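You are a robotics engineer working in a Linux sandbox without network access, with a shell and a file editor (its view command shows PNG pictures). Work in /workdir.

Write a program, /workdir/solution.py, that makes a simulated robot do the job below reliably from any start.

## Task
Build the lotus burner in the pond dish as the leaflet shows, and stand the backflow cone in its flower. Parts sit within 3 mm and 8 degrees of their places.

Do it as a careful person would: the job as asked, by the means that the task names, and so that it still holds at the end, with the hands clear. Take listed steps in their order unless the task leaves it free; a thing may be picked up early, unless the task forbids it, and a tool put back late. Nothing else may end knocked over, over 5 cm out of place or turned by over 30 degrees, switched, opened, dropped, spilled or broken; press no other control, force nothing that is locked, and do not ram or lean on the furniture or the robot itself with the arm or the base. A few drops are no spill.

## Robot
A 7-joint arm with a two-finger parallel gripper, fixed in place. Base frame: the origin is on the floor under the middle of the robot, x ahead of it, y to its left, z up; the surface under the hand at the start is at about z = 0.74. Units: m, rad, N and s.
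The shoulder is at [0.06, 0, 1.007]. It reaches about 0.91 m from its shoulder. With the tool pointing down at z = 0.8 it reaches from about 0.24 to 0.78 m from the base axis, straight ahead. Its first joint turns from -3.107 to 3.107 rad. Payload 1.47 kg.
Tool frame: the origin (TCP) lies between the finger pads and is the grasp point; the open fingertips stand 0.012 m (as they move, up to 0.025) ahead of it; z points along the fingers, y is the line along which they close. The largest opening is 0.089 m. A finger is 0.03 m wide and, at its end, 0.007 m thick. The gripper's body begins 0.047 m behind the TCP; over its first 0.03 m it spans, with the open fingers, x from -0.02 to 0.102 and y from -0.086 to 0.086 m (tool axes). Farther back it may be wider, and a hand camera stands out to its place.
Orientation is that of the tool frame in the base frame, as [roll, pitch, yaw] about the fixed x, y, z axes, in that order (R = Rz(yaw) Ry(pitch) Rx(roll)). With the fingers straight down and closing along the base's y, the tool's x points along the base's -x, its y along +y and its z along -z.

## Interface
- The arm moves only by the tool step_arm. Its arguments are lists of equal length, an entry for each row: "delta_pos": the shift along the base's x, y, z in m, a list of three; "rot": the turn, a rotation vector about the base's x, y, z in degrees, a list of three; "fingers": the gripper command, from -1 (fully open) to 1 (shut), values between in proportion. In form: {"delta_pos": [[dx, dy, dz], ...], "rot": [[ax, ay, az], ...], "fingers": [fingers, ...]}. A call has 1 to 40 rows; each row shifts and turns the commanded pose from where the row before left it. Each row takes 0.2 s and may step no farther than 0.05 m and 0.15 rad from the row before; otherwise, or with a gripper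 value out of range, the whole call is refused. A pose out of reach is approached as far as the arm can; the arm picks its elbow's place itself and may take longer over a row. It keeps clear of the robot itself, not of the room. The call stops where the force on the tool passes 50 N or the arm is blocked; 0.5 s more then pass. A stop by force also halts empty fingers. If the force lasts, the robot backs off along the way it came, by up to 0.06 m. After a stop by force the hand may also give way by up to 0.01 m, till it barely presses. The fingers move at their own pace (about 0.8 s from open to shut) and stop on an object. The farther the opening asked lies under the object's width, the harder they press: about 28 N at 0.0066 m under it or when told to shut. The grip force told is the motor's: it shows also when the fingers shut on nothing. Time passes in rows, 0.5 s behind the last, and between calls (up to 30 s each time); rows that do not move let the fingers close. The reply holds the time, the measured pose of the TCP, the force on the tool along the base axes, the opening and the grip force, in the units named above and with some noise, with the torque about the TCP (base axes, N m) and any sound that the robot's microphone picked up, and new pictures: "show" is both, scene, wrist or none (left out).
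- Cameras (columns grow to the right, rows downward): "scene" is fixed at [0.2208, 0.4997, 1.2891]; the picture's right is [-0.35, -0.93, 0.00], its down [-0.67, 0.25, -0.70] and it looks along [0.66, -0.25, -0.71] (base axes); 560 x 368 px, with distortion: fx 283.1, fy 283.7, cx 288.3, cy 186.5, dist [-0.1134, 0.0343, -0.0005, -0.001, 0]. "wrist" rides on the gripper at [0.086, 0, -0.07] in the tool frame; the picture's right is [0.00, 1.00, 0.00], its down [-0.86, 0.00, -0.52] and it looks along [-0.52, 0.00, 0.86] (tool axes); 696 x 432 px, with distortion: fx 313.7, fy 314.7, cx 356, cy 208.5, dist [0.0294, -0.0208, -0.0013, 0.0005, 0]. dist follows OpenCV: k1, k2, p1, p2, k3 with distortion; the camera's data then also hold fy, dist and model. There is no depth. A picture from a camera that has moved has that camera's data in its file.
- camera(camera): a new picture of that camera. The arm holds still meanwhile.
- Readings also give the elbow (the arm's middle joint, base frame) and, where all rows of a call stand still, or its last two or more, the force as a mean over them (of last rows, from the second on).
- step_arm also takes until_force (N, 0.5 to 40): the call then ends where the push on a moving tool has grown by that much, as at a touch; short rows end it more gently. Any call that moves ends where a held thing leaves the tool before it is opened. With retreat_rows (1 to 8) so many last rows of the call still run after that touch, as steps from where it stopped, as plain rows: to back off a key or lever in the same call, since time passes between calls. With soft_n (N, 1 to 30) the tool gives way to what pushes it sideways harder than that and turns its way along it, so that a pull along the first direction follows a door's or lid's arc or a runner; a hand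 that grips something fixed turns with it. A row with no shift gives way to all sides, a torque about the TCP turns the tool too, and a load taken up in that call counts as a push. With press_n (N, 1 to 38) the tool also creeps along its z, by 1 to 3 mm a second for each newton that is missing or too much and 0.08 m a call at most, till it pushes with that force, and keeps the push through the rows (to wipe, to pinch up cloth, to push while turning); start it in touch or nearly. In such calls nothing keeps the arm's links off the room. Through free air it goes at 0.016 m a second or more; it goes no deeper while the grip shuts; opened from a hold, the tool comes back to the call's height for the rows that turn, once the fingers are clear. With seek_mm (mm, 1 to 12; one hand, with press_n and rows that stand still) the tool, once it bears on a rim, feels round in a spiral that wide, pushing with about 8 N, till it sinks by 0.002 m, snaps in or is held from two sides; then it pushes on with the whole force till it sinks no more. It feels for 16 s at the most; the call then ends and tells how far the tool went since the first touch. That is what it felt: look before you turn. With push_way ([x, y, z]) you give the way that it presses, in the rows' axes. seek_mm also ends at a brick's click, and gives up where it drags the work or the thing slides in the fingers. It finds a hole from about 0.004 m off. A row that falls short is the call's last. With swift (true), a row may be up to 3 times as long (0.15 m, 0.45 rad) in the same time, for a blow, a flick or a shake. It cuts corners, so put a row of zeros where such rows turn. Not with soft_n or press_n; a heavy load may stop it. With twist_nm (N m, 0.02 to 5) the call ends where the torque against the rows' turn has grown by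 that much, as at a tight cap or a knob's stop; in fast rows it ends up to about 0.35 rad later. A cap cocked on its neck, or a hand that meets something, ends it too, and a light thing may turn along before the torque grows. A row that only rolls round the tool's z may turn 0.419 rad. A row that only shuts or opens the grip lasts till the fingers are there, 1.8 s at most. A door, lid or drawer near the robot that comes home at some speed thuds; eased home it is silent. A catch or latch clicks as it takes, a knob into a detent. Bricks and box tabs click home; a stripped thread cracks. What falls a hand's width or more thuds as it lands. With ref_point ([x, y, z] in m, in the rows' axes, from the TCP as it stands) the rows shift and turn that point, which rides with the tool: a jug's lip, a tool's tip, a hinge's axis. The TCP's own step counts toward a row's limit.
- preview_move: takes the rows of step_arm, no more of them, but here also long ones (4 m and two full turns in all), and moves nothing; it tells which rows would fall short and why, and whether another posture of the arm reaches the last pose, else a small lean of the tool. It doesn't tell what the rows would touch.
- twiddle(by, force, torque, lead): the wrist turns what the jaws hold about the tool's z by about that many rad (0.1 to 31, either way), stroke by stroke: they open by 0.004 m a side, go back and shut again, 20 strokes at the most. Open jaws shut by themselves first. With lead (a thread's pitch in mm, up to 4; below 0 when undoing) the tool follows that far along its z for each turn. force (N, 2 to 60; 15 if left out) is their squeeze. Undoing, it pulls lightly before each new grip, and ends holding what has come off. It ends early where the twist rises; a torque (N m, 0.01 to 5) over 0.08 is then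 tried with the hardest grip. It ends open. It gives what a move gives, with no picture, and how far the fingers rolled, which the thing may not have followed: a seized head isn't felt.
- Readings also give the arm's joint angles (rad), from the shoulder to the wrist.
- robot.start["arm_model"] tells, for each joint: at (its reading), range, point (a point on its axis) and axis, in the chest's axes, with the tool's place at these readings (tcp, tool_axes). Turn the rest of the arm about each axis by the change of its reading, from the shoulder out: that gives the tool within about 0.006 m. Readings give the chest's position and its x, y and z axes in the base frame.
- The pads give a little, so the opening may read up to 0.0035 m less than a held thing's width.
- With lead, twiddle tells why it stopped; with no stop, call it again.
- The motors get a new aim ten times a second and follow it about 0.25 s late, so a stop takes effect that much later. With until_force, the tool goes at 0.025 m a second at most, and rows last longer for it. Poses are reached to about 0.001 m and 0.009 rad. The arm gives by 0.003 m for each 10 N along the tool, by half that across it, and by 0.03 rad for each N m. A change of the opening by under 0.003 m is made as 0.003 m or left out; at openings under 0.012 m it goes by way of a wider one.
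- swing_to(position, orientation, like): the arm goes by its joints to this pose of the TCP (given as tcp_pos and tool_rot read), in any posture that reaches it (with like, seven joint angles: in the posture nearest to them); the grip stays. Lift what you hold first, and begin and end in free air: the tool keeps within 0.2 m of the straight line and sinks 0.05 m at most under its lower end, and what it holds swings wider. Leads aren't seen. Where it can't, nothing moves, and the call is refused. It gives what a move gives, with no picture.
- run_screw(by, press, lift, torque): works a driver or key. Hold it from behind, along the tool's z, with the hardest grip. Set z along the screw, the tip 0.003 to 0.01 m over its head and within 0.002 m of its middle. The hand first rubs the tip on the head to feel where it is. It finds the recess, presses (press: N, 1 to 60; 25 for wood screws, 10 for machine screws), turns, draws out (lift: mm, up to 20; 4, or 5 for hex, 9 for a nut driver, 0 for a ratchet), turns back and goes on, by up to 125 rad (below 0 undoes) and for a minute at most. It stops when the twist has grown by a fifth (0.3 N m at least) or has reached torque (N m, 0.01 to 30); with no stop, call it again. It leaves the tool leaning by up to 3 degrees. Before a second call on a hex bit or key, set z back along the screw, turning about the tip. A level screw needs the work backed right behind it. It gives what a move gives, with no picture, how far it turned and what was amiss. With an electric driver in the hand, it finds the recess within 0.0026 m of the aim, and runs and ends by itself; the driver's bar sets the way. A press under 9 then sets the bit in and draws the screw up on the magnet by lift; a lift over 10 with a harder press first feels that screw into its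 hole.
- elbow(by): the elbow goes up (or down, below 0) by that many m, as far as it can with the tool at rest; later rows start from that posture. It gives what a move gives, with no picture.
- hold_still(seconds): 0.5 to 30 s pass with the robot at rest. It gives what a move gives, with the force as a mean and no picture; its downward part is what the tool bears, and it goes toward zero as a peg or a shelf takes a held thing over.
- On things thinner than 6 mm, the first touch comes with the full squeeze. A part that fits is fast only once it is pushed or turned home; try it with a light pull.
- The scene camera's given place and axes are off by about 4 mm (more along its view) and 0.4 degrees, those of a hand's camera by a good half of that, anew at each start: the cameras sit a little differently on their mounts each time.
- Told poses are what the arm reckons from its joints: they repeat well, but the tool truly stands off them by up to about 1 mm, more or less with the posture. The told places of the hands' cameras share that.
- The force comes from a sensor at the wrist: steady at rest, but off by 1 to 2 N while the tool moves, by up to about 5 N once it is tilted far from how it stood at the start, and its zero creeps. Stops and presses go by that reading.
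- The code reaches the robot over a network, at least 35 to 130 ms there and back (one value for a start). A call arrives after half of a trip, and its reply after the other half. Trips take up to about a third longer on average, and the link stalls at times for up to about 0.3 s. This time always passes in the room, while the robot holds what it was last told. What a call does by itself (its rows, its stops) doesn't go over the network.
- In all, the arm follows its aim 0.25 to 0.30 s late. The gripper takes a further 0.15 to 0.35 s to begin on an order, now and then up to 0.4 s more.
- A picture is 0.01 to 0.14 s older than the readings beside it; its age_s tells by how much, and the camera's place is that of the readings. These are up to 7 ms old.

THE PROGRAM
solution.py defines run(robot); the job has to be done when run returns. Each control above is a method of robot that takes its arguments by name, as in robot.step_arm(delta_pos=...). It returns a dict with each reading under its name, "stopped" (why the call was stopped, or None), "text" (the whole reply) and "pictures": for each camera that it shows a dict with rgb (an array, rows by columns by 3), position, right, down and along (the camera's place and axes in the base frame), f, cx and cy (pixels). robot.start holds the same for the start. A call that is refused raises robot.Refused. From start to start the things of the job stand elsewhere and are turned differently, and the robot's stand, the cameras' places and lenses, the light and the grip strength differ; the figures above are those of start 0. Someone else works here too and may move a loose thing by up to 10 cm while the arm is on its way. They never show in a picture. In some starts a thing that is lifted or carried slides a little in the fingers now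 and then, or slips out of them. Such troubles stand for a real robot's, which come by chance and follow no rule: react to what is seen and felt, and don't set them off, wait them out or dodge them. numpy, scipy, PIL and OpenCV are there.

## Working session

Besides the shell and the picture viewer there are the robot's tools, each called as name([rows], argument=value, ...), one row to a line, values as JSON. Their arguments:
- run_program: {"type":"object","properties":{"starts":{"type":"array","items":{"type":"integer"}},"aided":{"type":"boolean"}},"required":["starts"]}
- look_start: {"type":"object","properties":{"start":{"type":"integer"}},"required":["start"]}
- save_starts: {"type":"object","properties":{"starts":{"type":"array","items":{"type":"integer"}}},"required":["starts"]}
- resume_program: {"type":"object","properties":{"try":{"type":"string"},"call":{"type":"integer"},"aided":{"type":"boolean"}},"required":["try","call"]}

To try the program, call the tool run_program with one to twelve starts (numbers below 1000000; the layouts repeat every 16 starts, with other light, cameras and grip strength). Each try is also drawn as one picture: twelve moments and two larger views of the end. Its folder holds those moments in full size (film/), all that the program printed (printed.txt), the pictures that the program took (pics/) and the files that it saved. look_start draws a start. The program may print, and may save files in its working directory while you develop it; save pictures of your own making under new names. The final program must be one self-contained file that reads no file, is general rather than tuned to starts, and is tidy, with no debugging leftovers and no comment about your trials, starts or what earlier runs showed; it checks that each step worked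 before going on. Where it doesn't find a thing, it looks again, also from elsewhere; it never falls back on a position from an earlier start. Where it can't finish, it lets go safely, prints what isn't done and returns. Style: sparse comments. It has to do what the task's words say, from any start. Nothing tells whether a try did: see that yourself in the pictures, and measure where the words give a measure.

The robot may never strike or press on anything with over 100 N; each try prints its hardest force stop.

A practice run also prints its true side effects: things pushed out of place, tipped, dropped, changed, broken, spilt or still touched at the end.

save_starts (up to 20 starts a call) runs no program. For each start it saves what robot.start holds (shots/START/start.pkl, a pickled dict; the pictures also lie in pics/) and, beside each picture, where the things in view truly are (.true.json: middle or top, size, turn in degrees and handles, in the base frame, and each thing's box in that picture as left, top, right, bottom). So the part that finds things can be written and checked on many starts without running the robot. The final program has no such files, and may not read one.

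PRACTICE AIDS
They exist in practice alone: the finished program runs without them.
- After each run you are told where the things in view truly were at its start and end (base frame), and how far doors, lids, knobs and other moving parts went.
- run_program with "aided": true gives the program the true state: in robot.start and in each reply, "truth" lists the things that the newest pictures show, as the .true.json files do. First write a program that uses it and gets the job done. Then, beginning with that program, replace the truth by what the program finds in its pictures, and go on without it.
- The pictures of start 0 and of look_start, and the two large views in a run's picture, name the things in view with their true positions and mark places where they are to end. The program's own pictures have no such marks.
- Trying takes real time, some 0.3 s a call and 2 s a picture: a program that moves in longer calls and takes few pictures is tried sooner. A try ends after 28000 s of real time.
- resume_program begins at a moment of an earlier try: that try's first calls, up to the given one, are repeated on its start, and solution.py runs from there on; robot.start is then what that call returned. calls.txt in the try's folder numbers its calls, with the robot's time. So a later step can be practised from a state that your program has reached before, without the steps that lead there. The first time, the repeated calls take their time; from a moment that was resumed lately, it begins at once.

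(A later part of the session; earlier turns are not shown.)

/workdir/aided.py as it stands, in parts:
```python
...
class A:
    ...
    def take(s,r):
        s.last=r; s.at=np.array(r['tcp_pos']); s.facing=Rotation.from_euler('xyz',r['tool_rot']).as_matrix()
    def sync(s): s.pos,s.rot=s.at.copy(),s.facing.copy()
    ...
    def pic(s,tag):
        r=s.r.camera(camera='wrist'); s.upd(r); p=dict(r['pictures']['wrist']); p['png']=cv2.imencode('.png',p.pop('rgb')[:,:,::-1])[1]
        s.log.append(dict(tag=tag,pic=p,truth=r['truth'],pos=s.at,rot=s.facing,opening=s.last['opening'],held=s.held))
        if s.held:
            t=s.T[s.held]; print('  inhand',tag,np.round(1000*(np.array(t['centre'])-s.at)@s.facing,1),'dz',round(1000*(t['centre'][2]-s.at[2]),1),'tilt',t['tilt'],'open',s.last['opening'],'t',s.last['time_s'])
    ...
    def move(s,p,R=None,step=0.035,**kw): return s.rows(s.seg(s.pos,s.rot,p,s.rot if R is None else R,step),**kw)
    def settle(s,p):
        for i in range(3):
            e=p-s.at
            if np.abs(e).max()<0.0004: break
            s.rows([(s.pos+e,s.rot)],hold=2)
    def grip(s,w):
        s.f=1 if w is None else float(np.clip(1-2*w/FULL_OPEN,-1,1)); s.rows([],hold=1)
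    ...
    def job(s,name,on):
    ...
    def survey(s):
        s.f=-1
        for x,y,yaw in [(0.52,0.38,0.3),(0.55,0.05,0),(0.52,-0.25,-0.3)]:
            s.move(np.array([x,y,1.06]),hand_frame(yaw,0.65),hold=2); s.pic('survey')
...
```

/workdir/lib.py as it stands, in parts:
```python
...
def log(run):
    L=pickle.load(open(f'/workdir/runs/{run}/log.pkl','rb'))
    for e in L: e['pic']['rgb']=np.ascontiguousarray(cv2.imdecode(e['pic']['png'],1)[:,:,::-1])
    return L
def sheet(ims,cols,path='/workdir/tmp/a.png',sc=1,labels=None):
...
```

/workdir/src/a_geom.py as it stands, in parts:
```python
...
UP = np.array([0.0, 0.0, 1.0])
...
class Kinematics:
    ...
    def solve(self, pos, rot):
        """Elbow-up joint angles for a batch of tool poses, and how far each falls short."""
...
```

```bash
cd /workdir && cat aided.py && cat lib.py && cat grid.py
```

```text
import pickle
NAMES={'large lotus leaf':'large leaf','medium lotus leaf':'medium leaf','small lotus leaf':'small leaf','lotus flower':'flower','lotus bud':'bud','backflow cone':'cone'}
class A:
    def __init__(s,robot):
        s.r=robot; s.kin=Kinematics(robot.start); s.take(robot.start); s.sync(); s.f=-1; s.parts={}; s.rack=s.dish=s.leaflet=None; s.log=[]; s.T={}; s.held=None
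        s.upd(robot.start)
    def take(s,r):
        s.last=r; s.at=np.array(r['tcp_pos']); s.facing=Rotation.from_euler('xyz',r['tool_rot']).as_matrix()
    def sync(s): s.pos,s.rot=s.at.copy(),s.facing.copy()
    def upd(s,r):
        for t in r.get('truth',[]):
            n=NAMES.get(t['name'],t['name']); c=np.array(t['centre']); y=np.radians(t['yaw'])
            if n in s.T and n!=s.held and np.linalg.norm(c-s.T[n]['centre'])>0.002: print('MOVED',n,s.T[n]['centre'],s.T[n]['yaw'],'->',c,t['yaw'],t['tilt'],'t',s.last['time_s'])
            s.T[n]=t
            if n in KINDS: s.parts[n]=Pose(np.r_[c[:2],t['foot_top_z'][0]])
            elif n=='pond dish': s.dish=Flat(np.r_[c[:2],TABLE],y)
            elif n=='stem rack': s.rack=Flat(np.r_[c[:2],TABLE],y)
            elif n=='leaflet': s.leaflet=Flat(c,y)
    def pic(s,tag):
        r=s.r.camera(camera='wrist'); s.upd(r); p=dict(r['pictures']['wrist']); p['png']=cv2.imencode('.png',p.pop('rgb')[:,:,::-1])[1]
        s.log.append(dict(tag=tag,pic=p,truth=r['truth'],pos=s.at,rot=s.facing,opening=s.last['opening'],held=s.held))
        if s.held:
            t=s.T[s.held]; print('  inhand',tag,np.round(1000*(np.array(t['centre'])-s.at)@s.facing,1),'dz',round(1000*(t['centre'][2]-s.at[2]),1),'tilt',t['tilt'],'open',s.last['opening'],'t',s.last['time_s'])
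    def rows(s,poses,hold=1,**kw):
        dp=[];dr=[]; p,R=s.pos,s.rot
        for q,Q in poses: dp.append((q-p).tolist()); dr.append(np.degrees(turn_between(R,Q)).tolist()); p,R=q,Q
        dp+=[[0,0,0]]*hold; dr+=[[0,0,0]]*hold
        for i in range(0,len(dp),40):
            r=s.r.step_arm(delta_pos=dp[i:i+40],rot=dr[i:i+40],fingers=[s.f]*len(dp[i:i+40]),**kw); s.take(r)
            extra=[l for l in r['text'].split('\n') if not l.startswith(('time_s','tcp_pos','tool_rot','wrist_','opening','finger_f','joint','elbow','chest','mean force','truth'))]
            if extra: print('   text',[e[:110] for e in extra],'t',r['time_s'],'at',r['tcp_pos'],'open',r['opening'],'F',r['wrist_force'])
            if r['stopped'] or 'out of reach' in r['text']: s.sync(); return False
        s.pos,s.rot=p,R
        return True
    def seg(s,p0,R0,p1,R1,step=0.035):
        P,Q=blend(p0,R0,p1,R1,np.linspace(0,1,11))
        ang=sum(np.linalg.norm(turn_between(Q[i],Q[i+1])) for i in range(10))
        n=int(max(1,np.ceil(np.linalg.norm(p1-p0)/step),np.ceil(ang/0.12)))
        return list(zip(*blend(p0,R0,p1,R1,np.arange(1,n+1)/n)))
    def move(s,p,R=None,step=0.035,**kw): return s.rows(s.seg(s.pos,s.rot,p,s.rot if R is None else R,step),**kw)
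    def settle(s,p):
        for i in range(3):
            e=p-s.at
            if np.abs(e).max()<0.0004: break
            s.rows([(s.pos+e,s.rot)],hold=2)
    def grip(s,w):
        s.f=1 if w is None else float(np.clip(1-2*w/FULL_OPEN,-1,1)); s.rows([],hold=1)
    def balls(s,skip=None):
        b=[part_balls(KINDS[n],p) for n,p in s.parts.items() if n!=skip]
        d=s.dish; b.append(np.c_[d.place(ring(DISH_RADIUS-0.004,0.024,70)),np.full(70,0.004)])
        for k in SOCKETS: b.append(np.c_[d.place(ring(0.007,SOCKET_TOP-0.002,8)+np.r_[k,0]),np.full(8,0.002)])
        if s.rack: 
            c=s.rack.place([[-.113,-.028,.018],[.113,-.028,.018],[-.113,.028,.018]]); b.append(grid_balls(c[0],c[1]-c[0],c[2]-c[0],0.012,0.002))
        if s.leaflet:
            c=s.leaflet.place([[-.21,-.075,-.13],[.21,-.075,-.13],[-.21,.075,.13]]); b.append(grid_balls(c[0],c[1]-c[0],c[2]-c[0],0.02,0.008))
        return np.vstack(b)
    def travel(s,p,R,w):
        B=s.balls(s.held); H=max(p[2],s.pos[2])
        for k in range(15):
            a,b=np.r_[s.pos[:2],H],np.r_[p[:2],H]; P,Q=map(np.array,zip(*s.seg(a,s.rot,b,R,0.015)))
            g=clearance(P,Q,w,B)
            if s.held:
                hb=part_balls(KINDS[s.held],s.inhand)
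                for i in range(len(P)):
                    W=hb[:,:3]@Q[i].T+P[i]; g[i]=min(g[i],(np.linalg.norm(W[:,None]-B[:,:3],axis=2)-hb[:,3:]-B[:,3]).min())
            if g.min()>0.012: break
            H+=0.02
        return s.rows((s.seg(s.pos,s.rot,a,s.rot) if H>s.pos[2]+1e-4 else [])+s.seg(a,s.rot,b,R)+(s.seg(b,R,p,R) if H>p[2]+1e-4 else []),hold=2)
    def plan(s,name,src,dst):
        k=KINDS[name]; B=s.balls(name); best=None; yaws=np.radians(np.arange(-140,141,20)); C=[]
        for lean in np.radians([0,12,24,36,48]):
            for gx,d in k.pad_spots:
                g=np.array([gx,0,fingertip(k.grip_width)-d]); C.append((lean,g))
        res=[]
        for pose,opn in [(src,0.014),(dst,0.006)]:
            R=np.array([hand_frame(y+azimuth(pose.foot),l) for l,g in C for y in yaws]); G=np.repeat([g for l,g in C],len(yaws),0)
            P=pose.at(k.grip_height)-np.einsum('nij,nj->ni',R,G)
            st=np.maximum(s.kin.strain(P,R),s.kin.strain(P+UP*0.06,R)); gap=np.full(len(P),-1.); ok=np.isfinite(st)
            gap[ok]=np.min([clearance(P[ok]+UP*h,R[ok],k.grip_width+opn,B) for h in [0,0.04]],0)
            cost=st+40*np.maximum(0,0.006-gap)/0.006+4*np.maximum(0,0.015-gap)/0.015+np.tile(np.abs(yaws),len(C))*0.3
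            cost=cost.reshape(len(C),-1); j=cost.argmin(1); i=np.arange(len(C))*len(yaws)+j
            res.append((cost.min(1),P[i],R[i],gap[i],yaws[j]))
        tot=res[0][0]+res[1][0]+np.array([l*3+abs(g[0])*100+(fingertip(k.grip_width)-g[2]<0.005)*1 for l,g in C]); i=tot.argmin()
        print('PLAN',name,'lean',round(np.degrees(C[i][0])),'g',np.round(C[i][1]*1000),'yaws',np.degrees([res[0][4][i],res[1][4][i]]).round(),'gaps',np.round([res[0][3][i]*1000,res[1][3][i]*1000],1),'cost',round(tot[i],1))
        return res[0][1][i],res[0][2][i],res[1][2][i]
    def target(s,name,on):
        if isinstance(on,int): return Pose(s.dish.place(np.r_[SOCKETS[on],SOCKET_TOP-PIN]))
        return Pose(s.parts[on].at(CONE_SEAT if name=='cone' else KINDS[on].height-PIN))
    def job(s,name,on):
        k=KINDS[name]; w=k.grip_width
        for tries in range(4):
            src=s.parts[name]; p,R,R1=s.plan(name,src,s.target(name,on))
            s.f=1-2*min(w+0.03,0.089)/FULL_OPEN
            s.travel(p+UP*0.07,R,w+0.03); s.pic('pre '+name)
            if np.linalg.norm(s.parts[name].foot-src.foot)<0.003: break
        if s.T[name]['tilt']>20: print('LYING',name,s.T[name]); return False
        s.f=1-2*(w+0.014)/FULL_OPEN
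        s.move(p+UP*0.03,hold=3); s.move(p,until_force=4,step=0.01); s.settle(p); s.grip(None)
        s.held=name; s.inhand=src.into(s.at,s.facing); s.pic('grip '+name)
        if s.last['opening']<w-0.006: print('MISSED',name); s.held=None; return s.job(name,on)
        s.move(s.pos+UP*0.02,step=0.007,hold=0)
        def aim(up):
            return s.target(name,on).foot+UP*up-R1@s.inhand.foot
        s.travel(aim(0.045),R1,w); s.pic('hover '+name)
        if s.last['opening']<w-0.006:
            s.held=None; print('LOST',name); s.grip(0.089); s.move(np.r_[s.pos[:2],1.0]); s.pic('lost '+name); s.survey(); print('   now',s.T[name])
            return s.job(name,on) if s.T[name]['tilt']<20 else False
        t=s.T[name]; d=np.array(t['centre'])-s.inhand.out_of(s.at,s.facing).at(k.height/2)
        if np.linalg.norm(d)>0.002: print('SLID',name,np.round(d*1000,1),t['tilt']); s.inhand.foot=s.inhand.foot+d@s.facing
        s.move(aim(0.02),hold=2); s.settle(aim(0.02))
        goal=aim(0); s.move(s.pos-UP*0.026,step=0.002,until_force=4)
        print('  depth',np.round(1000*(s.at-goal),1),s.last['wrist_force'])
        s.pic('in '+name) if s.at[2]-goal[2]>0.003 else 0
        s.held=None; s.grip(w+0.006); s.move(s.pos+UP*0.06,step=0.015,hold=2); s.pic('post '+name)
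        t=s.T[name]; print('  result',name,np.round(1000*(s.parts[name].foot-s.target(name,on).foot),1),t['tilt'])
        return True
    def survey(s):
        s.f=-1
        for x,y,yaw in [(0.52,0.38,0.3),(0.55,0.05,0),(0.52,-0.25,-0.3)]:
            s.move(np.array([x,y,1.06]),hand_frame(yaw,0.65),hold=2); s.pic('survey')
def run(robot):
    s=A(robot)
    s.r.step_arm(delta_pos=[[0,0,(1.08-s.pos[2])/3]]*3,rot=[[0,0,0]]*3,fingers=[-1]*3)
    p=np.array([0.45,np.clip(s.pos[1],-0.2,0.2),1.08]); R=hand_frame(azimuth(p),0); q=s.kin.solve(p[None],R[None])[0][0]
    s.take(robot.swing_to(position=p.tolist(),orientation=Rotation.from_matrix(R).as_euler('xyz').tolist(),like=q.tolist())); s.sync(); print('posture',s.last['joint angles'])
    try:
        s.survey()
        for name,on in STEPS:
            if not s.job(name,on): break
        s.move(np.r_[s.pos[:2],1.06]); print('end posture',s.last['joint angles'])
    finally:
        pickle.dump(s.log,open('log.pkl','wb'))
import numpy as np, cv2, json, pickle
from scipy.spatial.transform import Rotation as Rot
def K(p): return np.array([[p['f'],0,p['cx']],[0,p.get('fy',p['f']),p['cy']],[0,0,1.]])
def Rc(p): return np.array([p['right'],p['down'],p['along']],float)
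def rays(p,uv):
    uv=np.asarray(uv,float).reshape(-1,1,2)
    n=cv2.undistortPoints(uv,K(p),np.asarray(p['dist'],float)).reshape(-1,2)
    return np.c_[n,np.ones(len(n))]@Rc(p)
def onz(p,uv,z):
    d=rays(p,uv); o=np.asarray(p['position'],float)
    return o+d*((z-o[2])/d[:,2])[:,None]
def proj(p,P):
    c=(np.asarray(P,float).reshape(-1,3)-p['position'])@Rc(p).T
    return cv2.projectPoints(c,np.zeros(3),np.zeros(3),K(p),np.asarray(p['dist'],float))[0].reshape(-1,2)
def start(s): return pickle.load(open(f'/workdir/shots/{s}/start.pkl','rb'))
def loadpic(path):
    p=json.load(open(path.replace('.png','.json')))
    for k in ['position','right','down','along','dist']: p[k]=np.array(p[k],float)
    p['rgb']=np.ascontiguousarray(cv2.imread(path)[:,:,::-1])
    return p
def warp(p,o,u,v,w,h,res):
    X,Y=np.meshgrid((np.arange(w)+0.5)*res,(np.arange(h)+0.5)*res)
    P=np.asarray(o)+X.reshape(-1,1)*np.asarray(u)+Y.reshape(-1,1)*np.asarray(v)
    c=(P-p['position'])@Rc(p).T
    x,y=c[:,0]/c[:,2],c[:,1]/c[:,2]; k1,k2,p1,p2,k3=p['dist']; r=x*x+y*y; g=1+k1*r+k2*r*r
    m=np.c_[p['f']*(x*g+2*p1*x*y+p2*(r+2*x*x))+p['cx'],p['fy']*(y*g+p1*(r+2*y*y)+2*p2*x*y)+p['cy']].astype(np.float32).reshape(h,w,2)
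    return cv2.remap(p['rgb'],m[...,0],m[...,1],cv2.INTER_CUBIC)
def side(p,c,z0,z1,half=0.035,res=0.00015,gain=1.5):
    d=np.array([c[0],c[1],0])-np.r_[p['position'][:2],0]; d/=np.linalg.norm(d); u=np.cross(d,[0,0,1])
    im=warp(p,np.array([c[0],c[1],z1])-u*half,u,[0,0,-1],int(2*half/res),int((z1-z0)/res),res)
    im=np.ascontiguousarray(np.clip(im[:,:,::-1]*gain,0,255).astype(np.uint8))
    for z in np.arange(np.ceil(z0*200)/200,z1,0.005):
        y=int((z1-z)/res); cv2.line(im,(0,y),(im.shape[1],y),(255,255,255),1) if round(z*1000)%10==0 else cv2.line(im,(0,y),(40,y),(255,255,255),1); cv2.putText(im,'%d'%round(z*1000),(0,y-2),0,0.4,(0,255,255))
    for x in np.arange(-0.03,0.031,0.005):
        X=int((x+half)/res); cv2.line(im,(X,0),(X,im.shape[0] if round(x*1000)%10==0 else 20),(255,255,255),1)
    return im
def top(p,c,z,half=0.1,res=0.0003,yaw=0,gain=1.2,grid=0.01):
    u=np.array([np.cos(yaw),np.sin(yaw),0]); v=np.array([np.sin(yaw),-np.cos(yaw),0]); n=int(2*half/res)
    im=warp(p,np.array([c[0],c[1],z])-u*half-v*half,u,v,n,n,res)
    im=np.ascontiguousarray(np.clip(im[:,:,::-1]*gain,0,255).astype(np.uint8))
    if grid:
      for x in np.arange(-np.floor(half/grid)*grid,half,grid):
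        X=int((x+half)/res); col=(255,255,255) if abs(x)>1e-6 else (0,0,255)
        o=im.copy(); cv2.line(o,(X,0),(X,n),col,1); cv2.line(o,(0,X),(n,X),col,1); im=cv2.addWeighted(im,0.6,o,0.4,0)
    return im
def log(run):
    L=pickle.load(open(f'/workdir/runs/{run}/log.pkl','rb'))
    for e in L: e['pic']['rgb']=np.ascontiguousarray(cv2.imdecode(e['pic']['png'],1)[:,:,::-1])
    return L
def sheet(ims,cols,path='/workdir/tmp/a.png',sc=1,labels=None):
    out=[]
    for i,im in enumerate(ims):
        im=np.ascontiguousarray(im[:,:,::-1]) if im.ndim==3 else cv2.cvtColor(im,cv2.COLOR_GRAY2BGR)
        if sc!=1: im=cv2.resize(im,None,fx=sc,fy=sc,interpolation=cv2.INTER_CUBIC if sc>1 else cv2.INTER_AREA)
        if labels: cv2.putText(im,str(labels[i]),(3,13),0,0.45,(0,255,255),1)
        out.append(im)
    H=max(i.shape[0] for i in out); W=max(i.shape[1] for i in out)
    out=[cv2.copyMakeBorder(i,0,H-i.shape[0],0,W-i.shape[1],0) for i in out]
    while len(out)%cols: out.append(np.zeros_like(out[0]))
    cv2.imwrite(path,np.vstack([np.hstack(out[i:i+cols]) for i in range(0,len(out),cols)]))
import sys,glob,cv2,numpy as np
# grid.py out cols scale crop(x0,y0,x1,y1) files...
out,cols,sc,crop=sys.argv[1],int(sys.argv[2]),float(sys.argv[3]),sys.argv[4]
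ims=[]
for f in sys.argv[5:]:
    im=cv2.imread(f)
    if crop!='-':
        x0,y0,x1,y1=map(int,crop.split(',')); im=im[y0:y1,x0:x1]
    im=cv2.resize(im,None,fx=sc,fy=sc,interpolation=cv2.INTER_CUBIC if sc>1 else cv2.INTER_AREA)
    cv2.putText(im,f.split('/')[-1][:-4],(3,14),0,0.5,(0,255,255),1); ims.append(im)
H=max(i.shape[0] for i in ims); W=max(i.shape[1] for i in ims)
ims=[cv2.copyMakeBorder(i,0,H-i.shape[0],0,W-i.shape[1],0) for i in ims]
while len(ims)%cols: ims.append(np.zeros_like(ims[0]))
cv2.imwrite(out,np.vstack([np.hstack(ims[i:i+cols]) for i in range(0,len(ims),cols)]))
```

```bash
cd /workdir && python -c "
from lib import *
L=log('009_start0')
print(len(L)); print([e['tag'] for e in L])
print(L[0]['truth'])
sheet([e['pic']['rgb'] for e in L[:3]]+[log('010_start4')[i]['pic']['rgb'] for i in range(3)],2,'tmp/a.png',1)
"
```

```text
53
['survey', 'survey', 'survey', 'pre short stem', 'grip short stem', 'hover short stem', 'near short stem', 'post short stem', 'pre large leaf', 'grip large leaf', 'hover large leaf', 'near large leaf', 'post large leaf', 'pre medium stem', 'grip medium stem', 'hover medium stem', 'near medium stem', 'post medium stem', 'pre medium leaf', 'grip medium leaf', 'hover medium leaf', 'near medium leaf', 'post medium leaf', 'pre long stem', 'grip long stem', 'hover long stem', 'near long stem', 'post long stem', 'pre small leaf', 'grip small leaf', 'hover small leaf', 'near small leaf', 'post small leaf', 'pre extra long stem', 'grip extra long stem', 'hover extra long stem', 'near extra long stem', 'post extra long stem', 'pre flower', 'grip flower', 'hover flower', 'near flower', 'post flower', 'pre bud', 'grip bud', 'hover bud', 'near bud', 'post bud', 'pre cone', 'grip cone', 'hover cone', 'near cone', 'post cone']
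[{'name': 'pond dish', 'centre': [0.53, 0.152, 0.757], 'size': [0.196, 0.196, 0.034], 'yaw': 91.0, 'tilt': 0, 'foot_top_z': [0.74, 0.774]}, {'name': 'short stem', 'centre': [0.544, 0.402, 0.775], 'size': [0.012, 0.012, 0.058], 'yaw': -54.0, 'tilt': 0, 'foot_top_z': [0.746, 0.804]}, {'name': 'large lotus leaf', 'centre': [0.402, -0.033, 0.754], 'size': [0.058, 0.057, 0.029], 'yaw': 168.0, 'tilt': 0, 'foot_top_z': [0.74, 0.769]}, {'name': 'medium stem', 'centre': [0.464, 0.512, 0.79], 'size': [0.012, 0.012, 0.088], 'yaw': -54.0, 'tilt': 0, 'foot_top_z': [0.746, 0.834]}, {'name': 'medium lotus leaf', 'centre': [0.716, -0.103, 0.754], 'size': [0.05, 0.049, 0.029], 'yaw': -54.0, 'tilt': 0, 'foot_top_z': [0.74, 0.769]}, {'name': 'long stem', 'centre': [0.57, 0.366, 0.805], 'size': [0.012, 0.012, 0.118], 'yaw': -54.0, 'tilt': 0, 'foot_top_z': [0.746, 0.864]}, {'name': 'small lotus leaf', 'centre': [0.765, -0.291, 0.754], 'size': [0.042, 0.041, 0.029], 'yaw': 76.0, 'tilt': 0, 'foot_top_z': [0.74, 0.769]}, {'name': 'extra long stem', 'centre': [0.491, 0.475, 0.82], 'size': [0.012, 0.012, 0.148], 'yaw': -54.0, 'tilt': 0, 'foot_top_z': [0.746, 0.894]}, {'name': 'lotus flower', 'centre': [0.65, -0.007, 0.758], 'size': [0.043, 0.043, 0.036], 'yaw': 71.0, 'tilt': 0, 'foot_top_z': [0.74, 0.776]}, {'name': 'lotus bud', 'centre': [0.66, 0.245, 0.78], 'size': [0.022, 0.022, 0.081], 'yaw': -69.0, 'tilt': 0, 'foot_top_z': [0.74, 0.821]}, {'name': 'backflow cone', 'centre': [0.469, -0.007, 0.757], 'size': [0.015, 0.015, 0.034], 'yaw': -136.0, 'tilt': 0, 'foot_top_z': [0.74, 0.774]}, {'name': 'stem rack', 'centre': [0.517, 0.439, 0.75], 'size': [0.23, 0.06, 0.02], 'yaw': -54.0, 'tilt': 0, 'foot_top_z': [0.74, 0.76]}, {'name': 'leaflet', 'centre': [0.87, 0.453, 0.873], 'size': [0.42, 0.193, 0.265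], 'yaw': -98.0, 'tilt': 0, 'foot_top_z': [0.74, 1.005]}]
```

View /workdir/tmp/a.png

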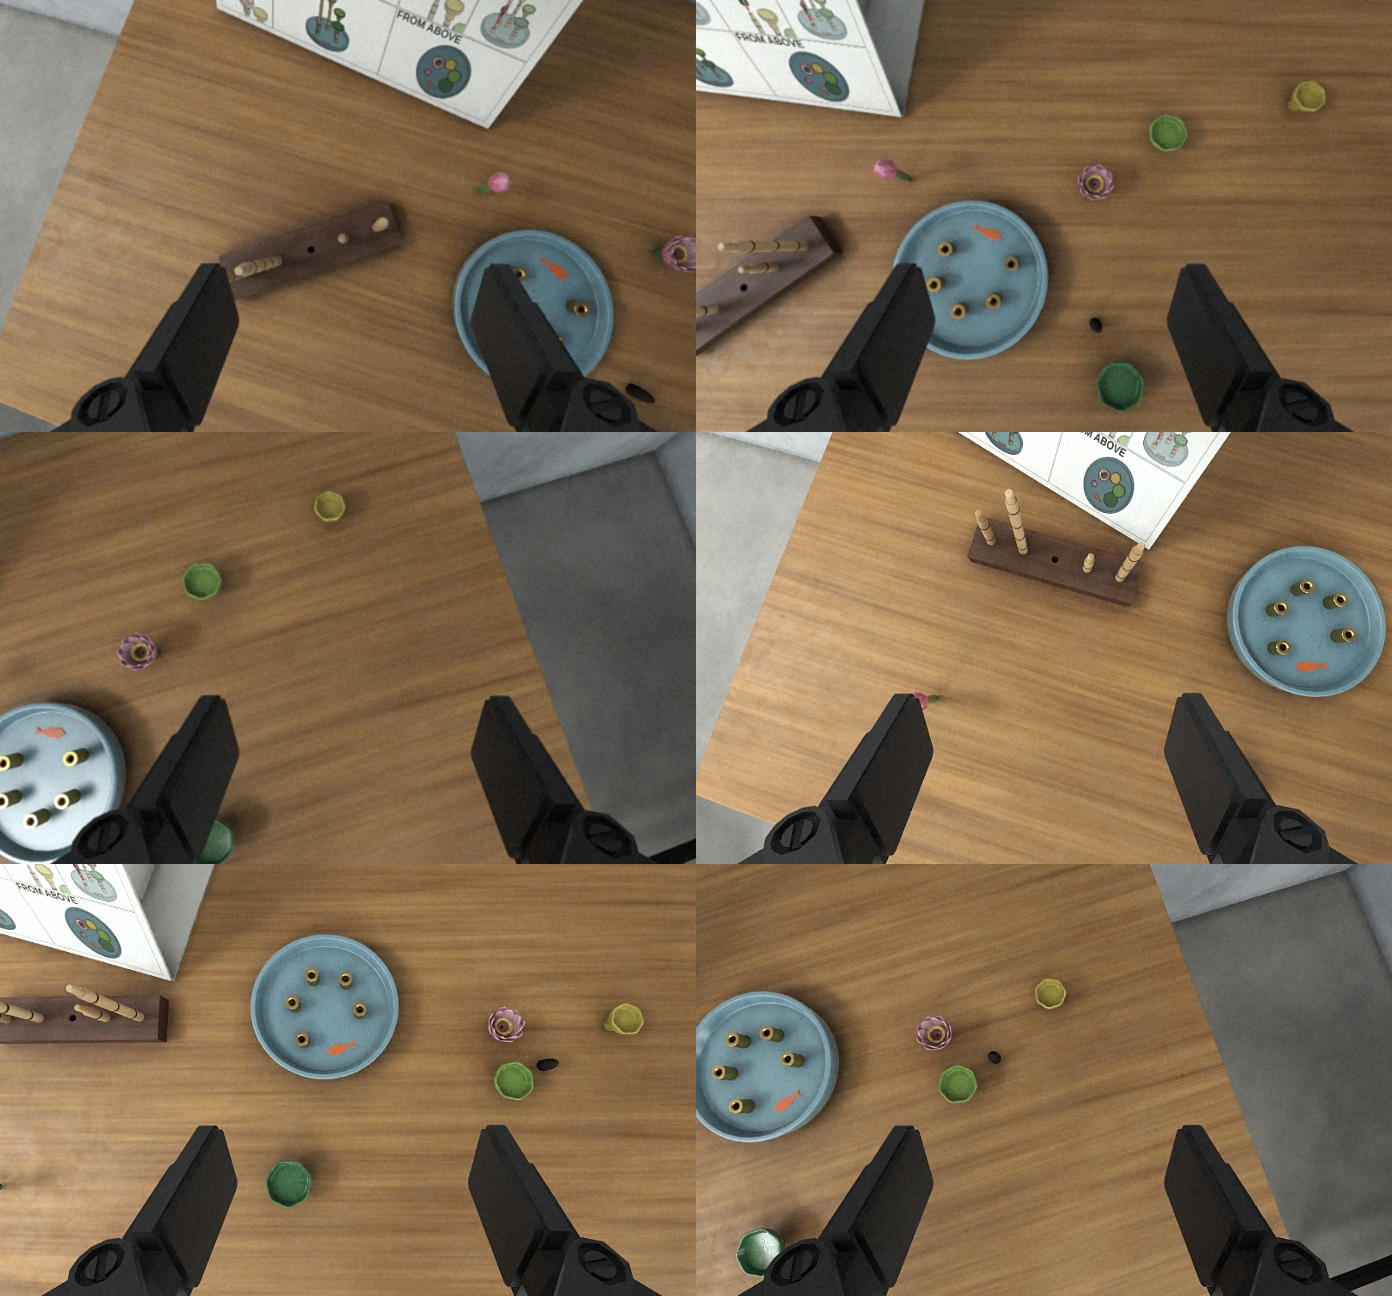

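```bash
cd /workdir && python -c "
from lib import *
L=log('009_start0')
sel=[e for e in L if any(n in e['tag'] for n in ['short stem','large leaf','extra long'])]
sheet([e['pic']['rgb'][20:400,130:570] for e in sel],5,'tmp/a.png',0.9,[e['tag'] for e in sel])
sel=[e for e in L if any(n in e['tag'] for n in ['flower','bud','cone'])]
sheet([e['pic']['rgb'][20:400,130:570] for e in sel],5,'tmp/b.png',0.9,[e['tag'] for e in sel])
"
```

```text
(no output)
```

View /workdir/tmp/a.png

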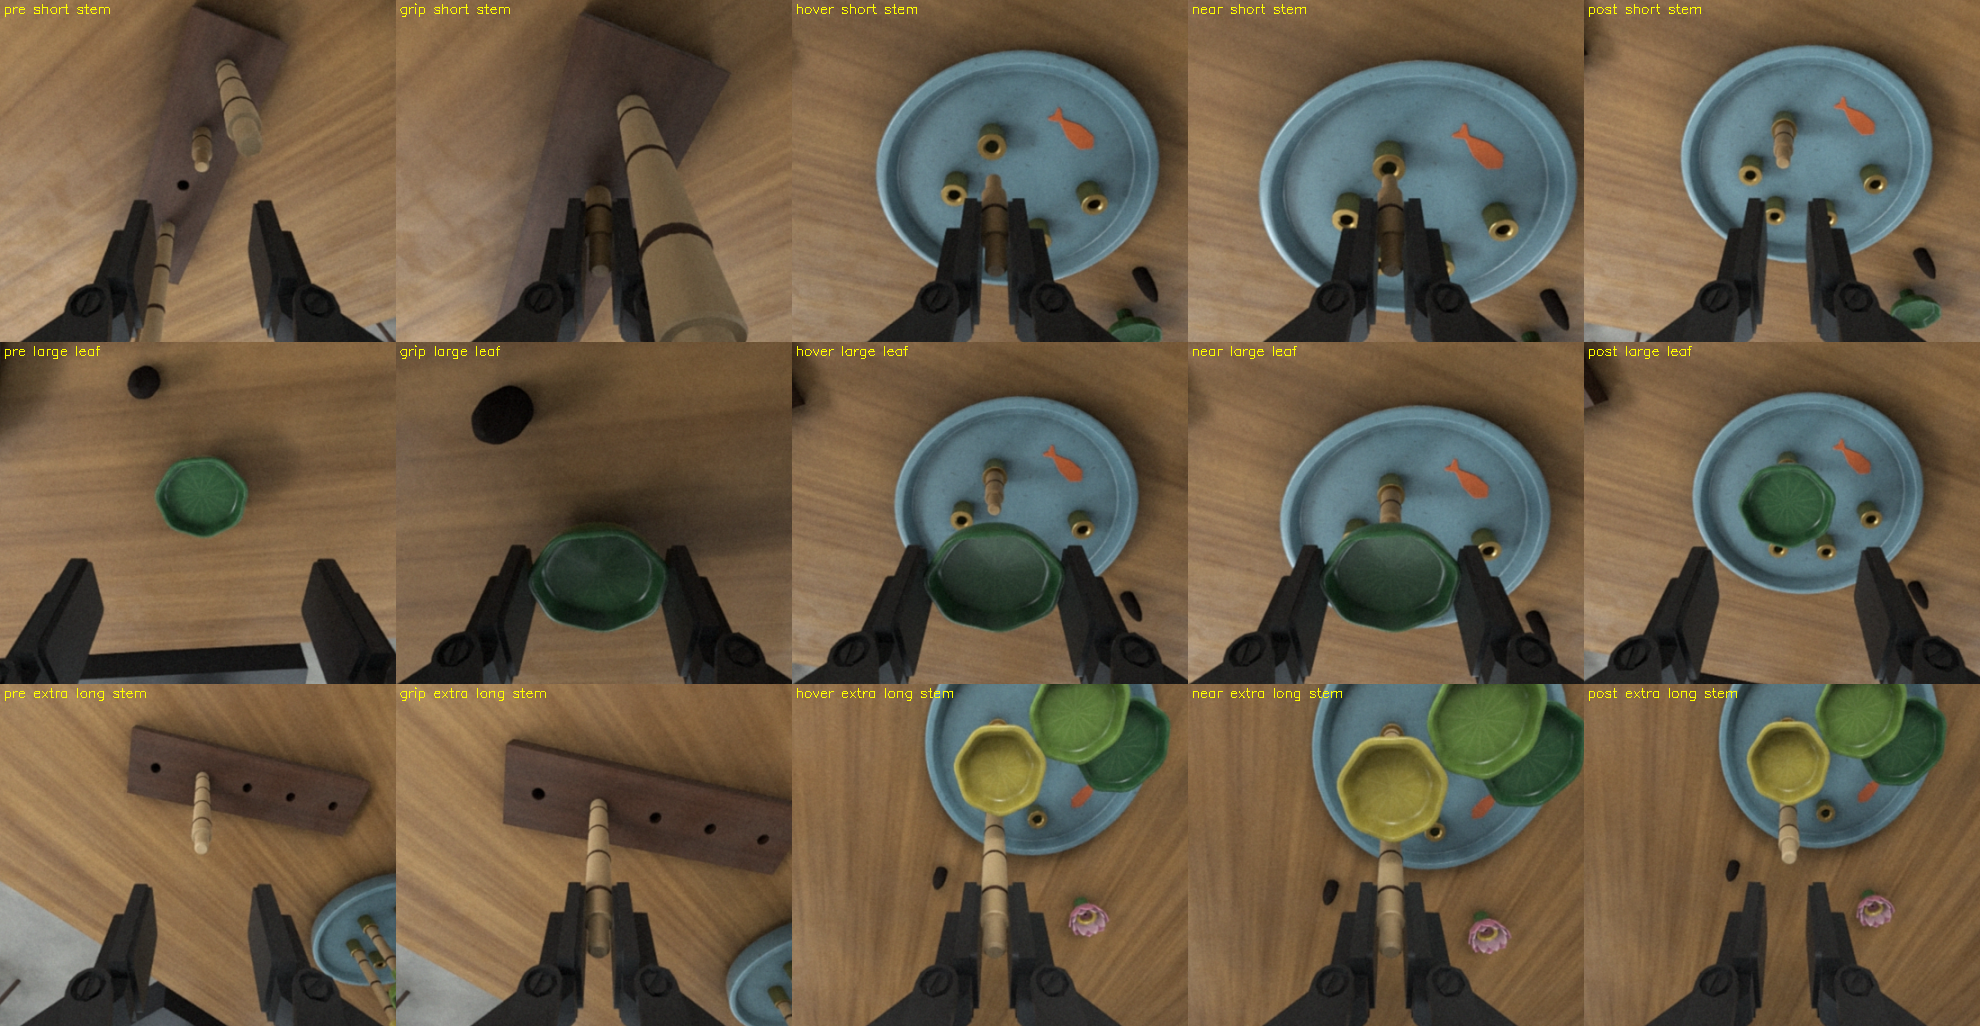

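View /workdir/tmp/b.png

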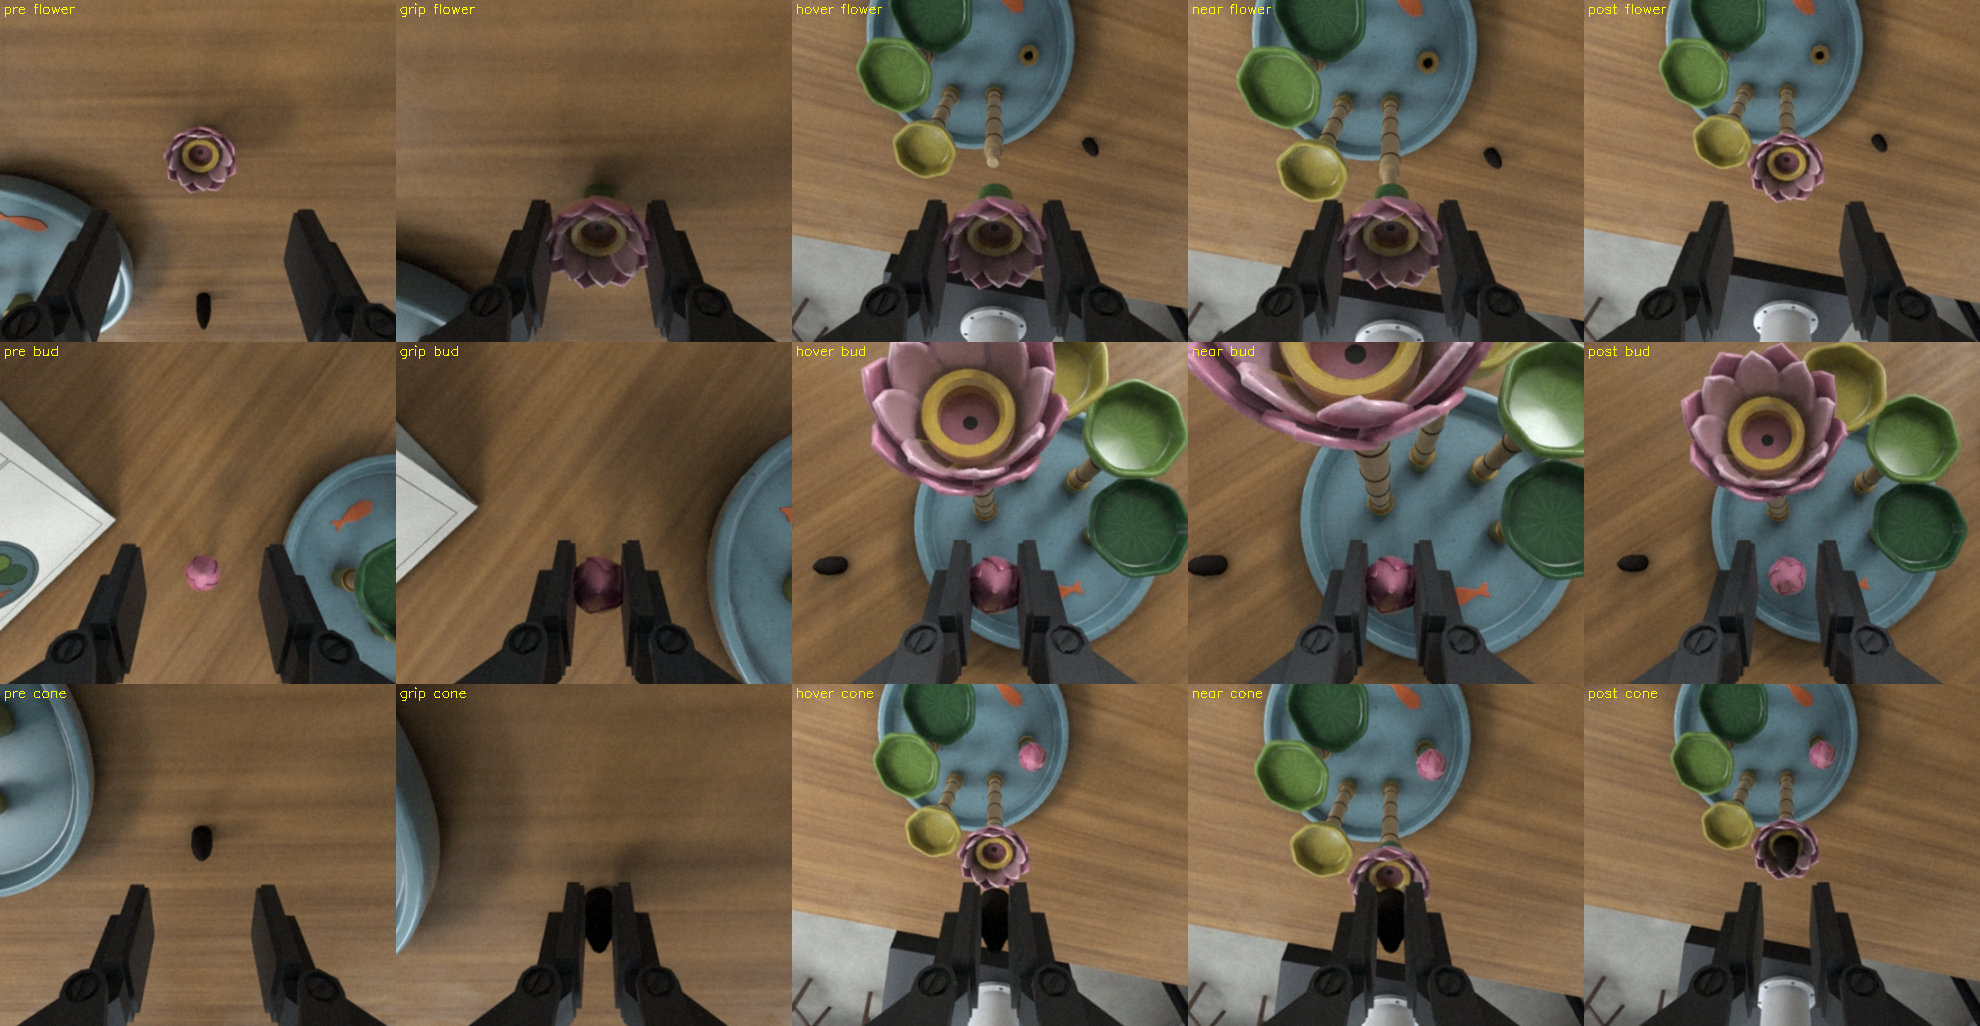

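```bash
cd /workdir && python - <<'E'
s=open('aided.py').read()
s=s.replace("import pickle\n","import pickle,builtins\n_F=open('trace.txt','w')\ndef print(*a):\n    builtins.print(*a,file=_F,flush=True)\n    if a[0] in('MOVED','LOST','SLID','MISSED','LYING'): builtins.print(*a)\n")
s=s.replace("s.settle(p); s.grip(None)\n","s.settle(p); s.pic('open '+name)\n        if np.linalg.norm(s.parts[name].foot-src.foot)>0.003: s.move(s.pos+UP*0.08); s.survey(); return s.job(name,on)\n        s.grip(None)\n")
s=s.replace("s.move(np.r_[s.pos[:2],1.06]); print","s.move(s.pos+UP*0.03); print")
s=s.replace("""        s.f=-1
        for x,y,yaw in""","""        s.f=-1
        if s.pos[2]<1.0: s.move(np.r_[s.pos[:2]*min(1,0.65/np.linalg.norm(s.pos[:2])),1.03])
        for x,y,yaw in""")
s=s.replace("""            if not s.job(name,on): break""","""            if not s.job(name,on): break
            if abs(s.last['joint angles'][2])>0.8:
                s.move(s.pos+UP*0.05); q=s.kin.solve(s.pos[None],s.rot[None])[0][0]; print('repost',s.last['joint angles'])
                s.take(robot.swing_to(position=s.pos.tolist(),orientation=Rotation.from_matrix(s.rot).as_euler('xyz').tolist(),like=q.tolist())); s.sync(); print('  ->',s.last['joint angles'])""")
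open('aided.py','w').write(s)
E
cat src/a_geom.py aided.py > solution.py; python -c "import ast;ast.parse(open('solution.py').read())"
```

```text
(no output)
```

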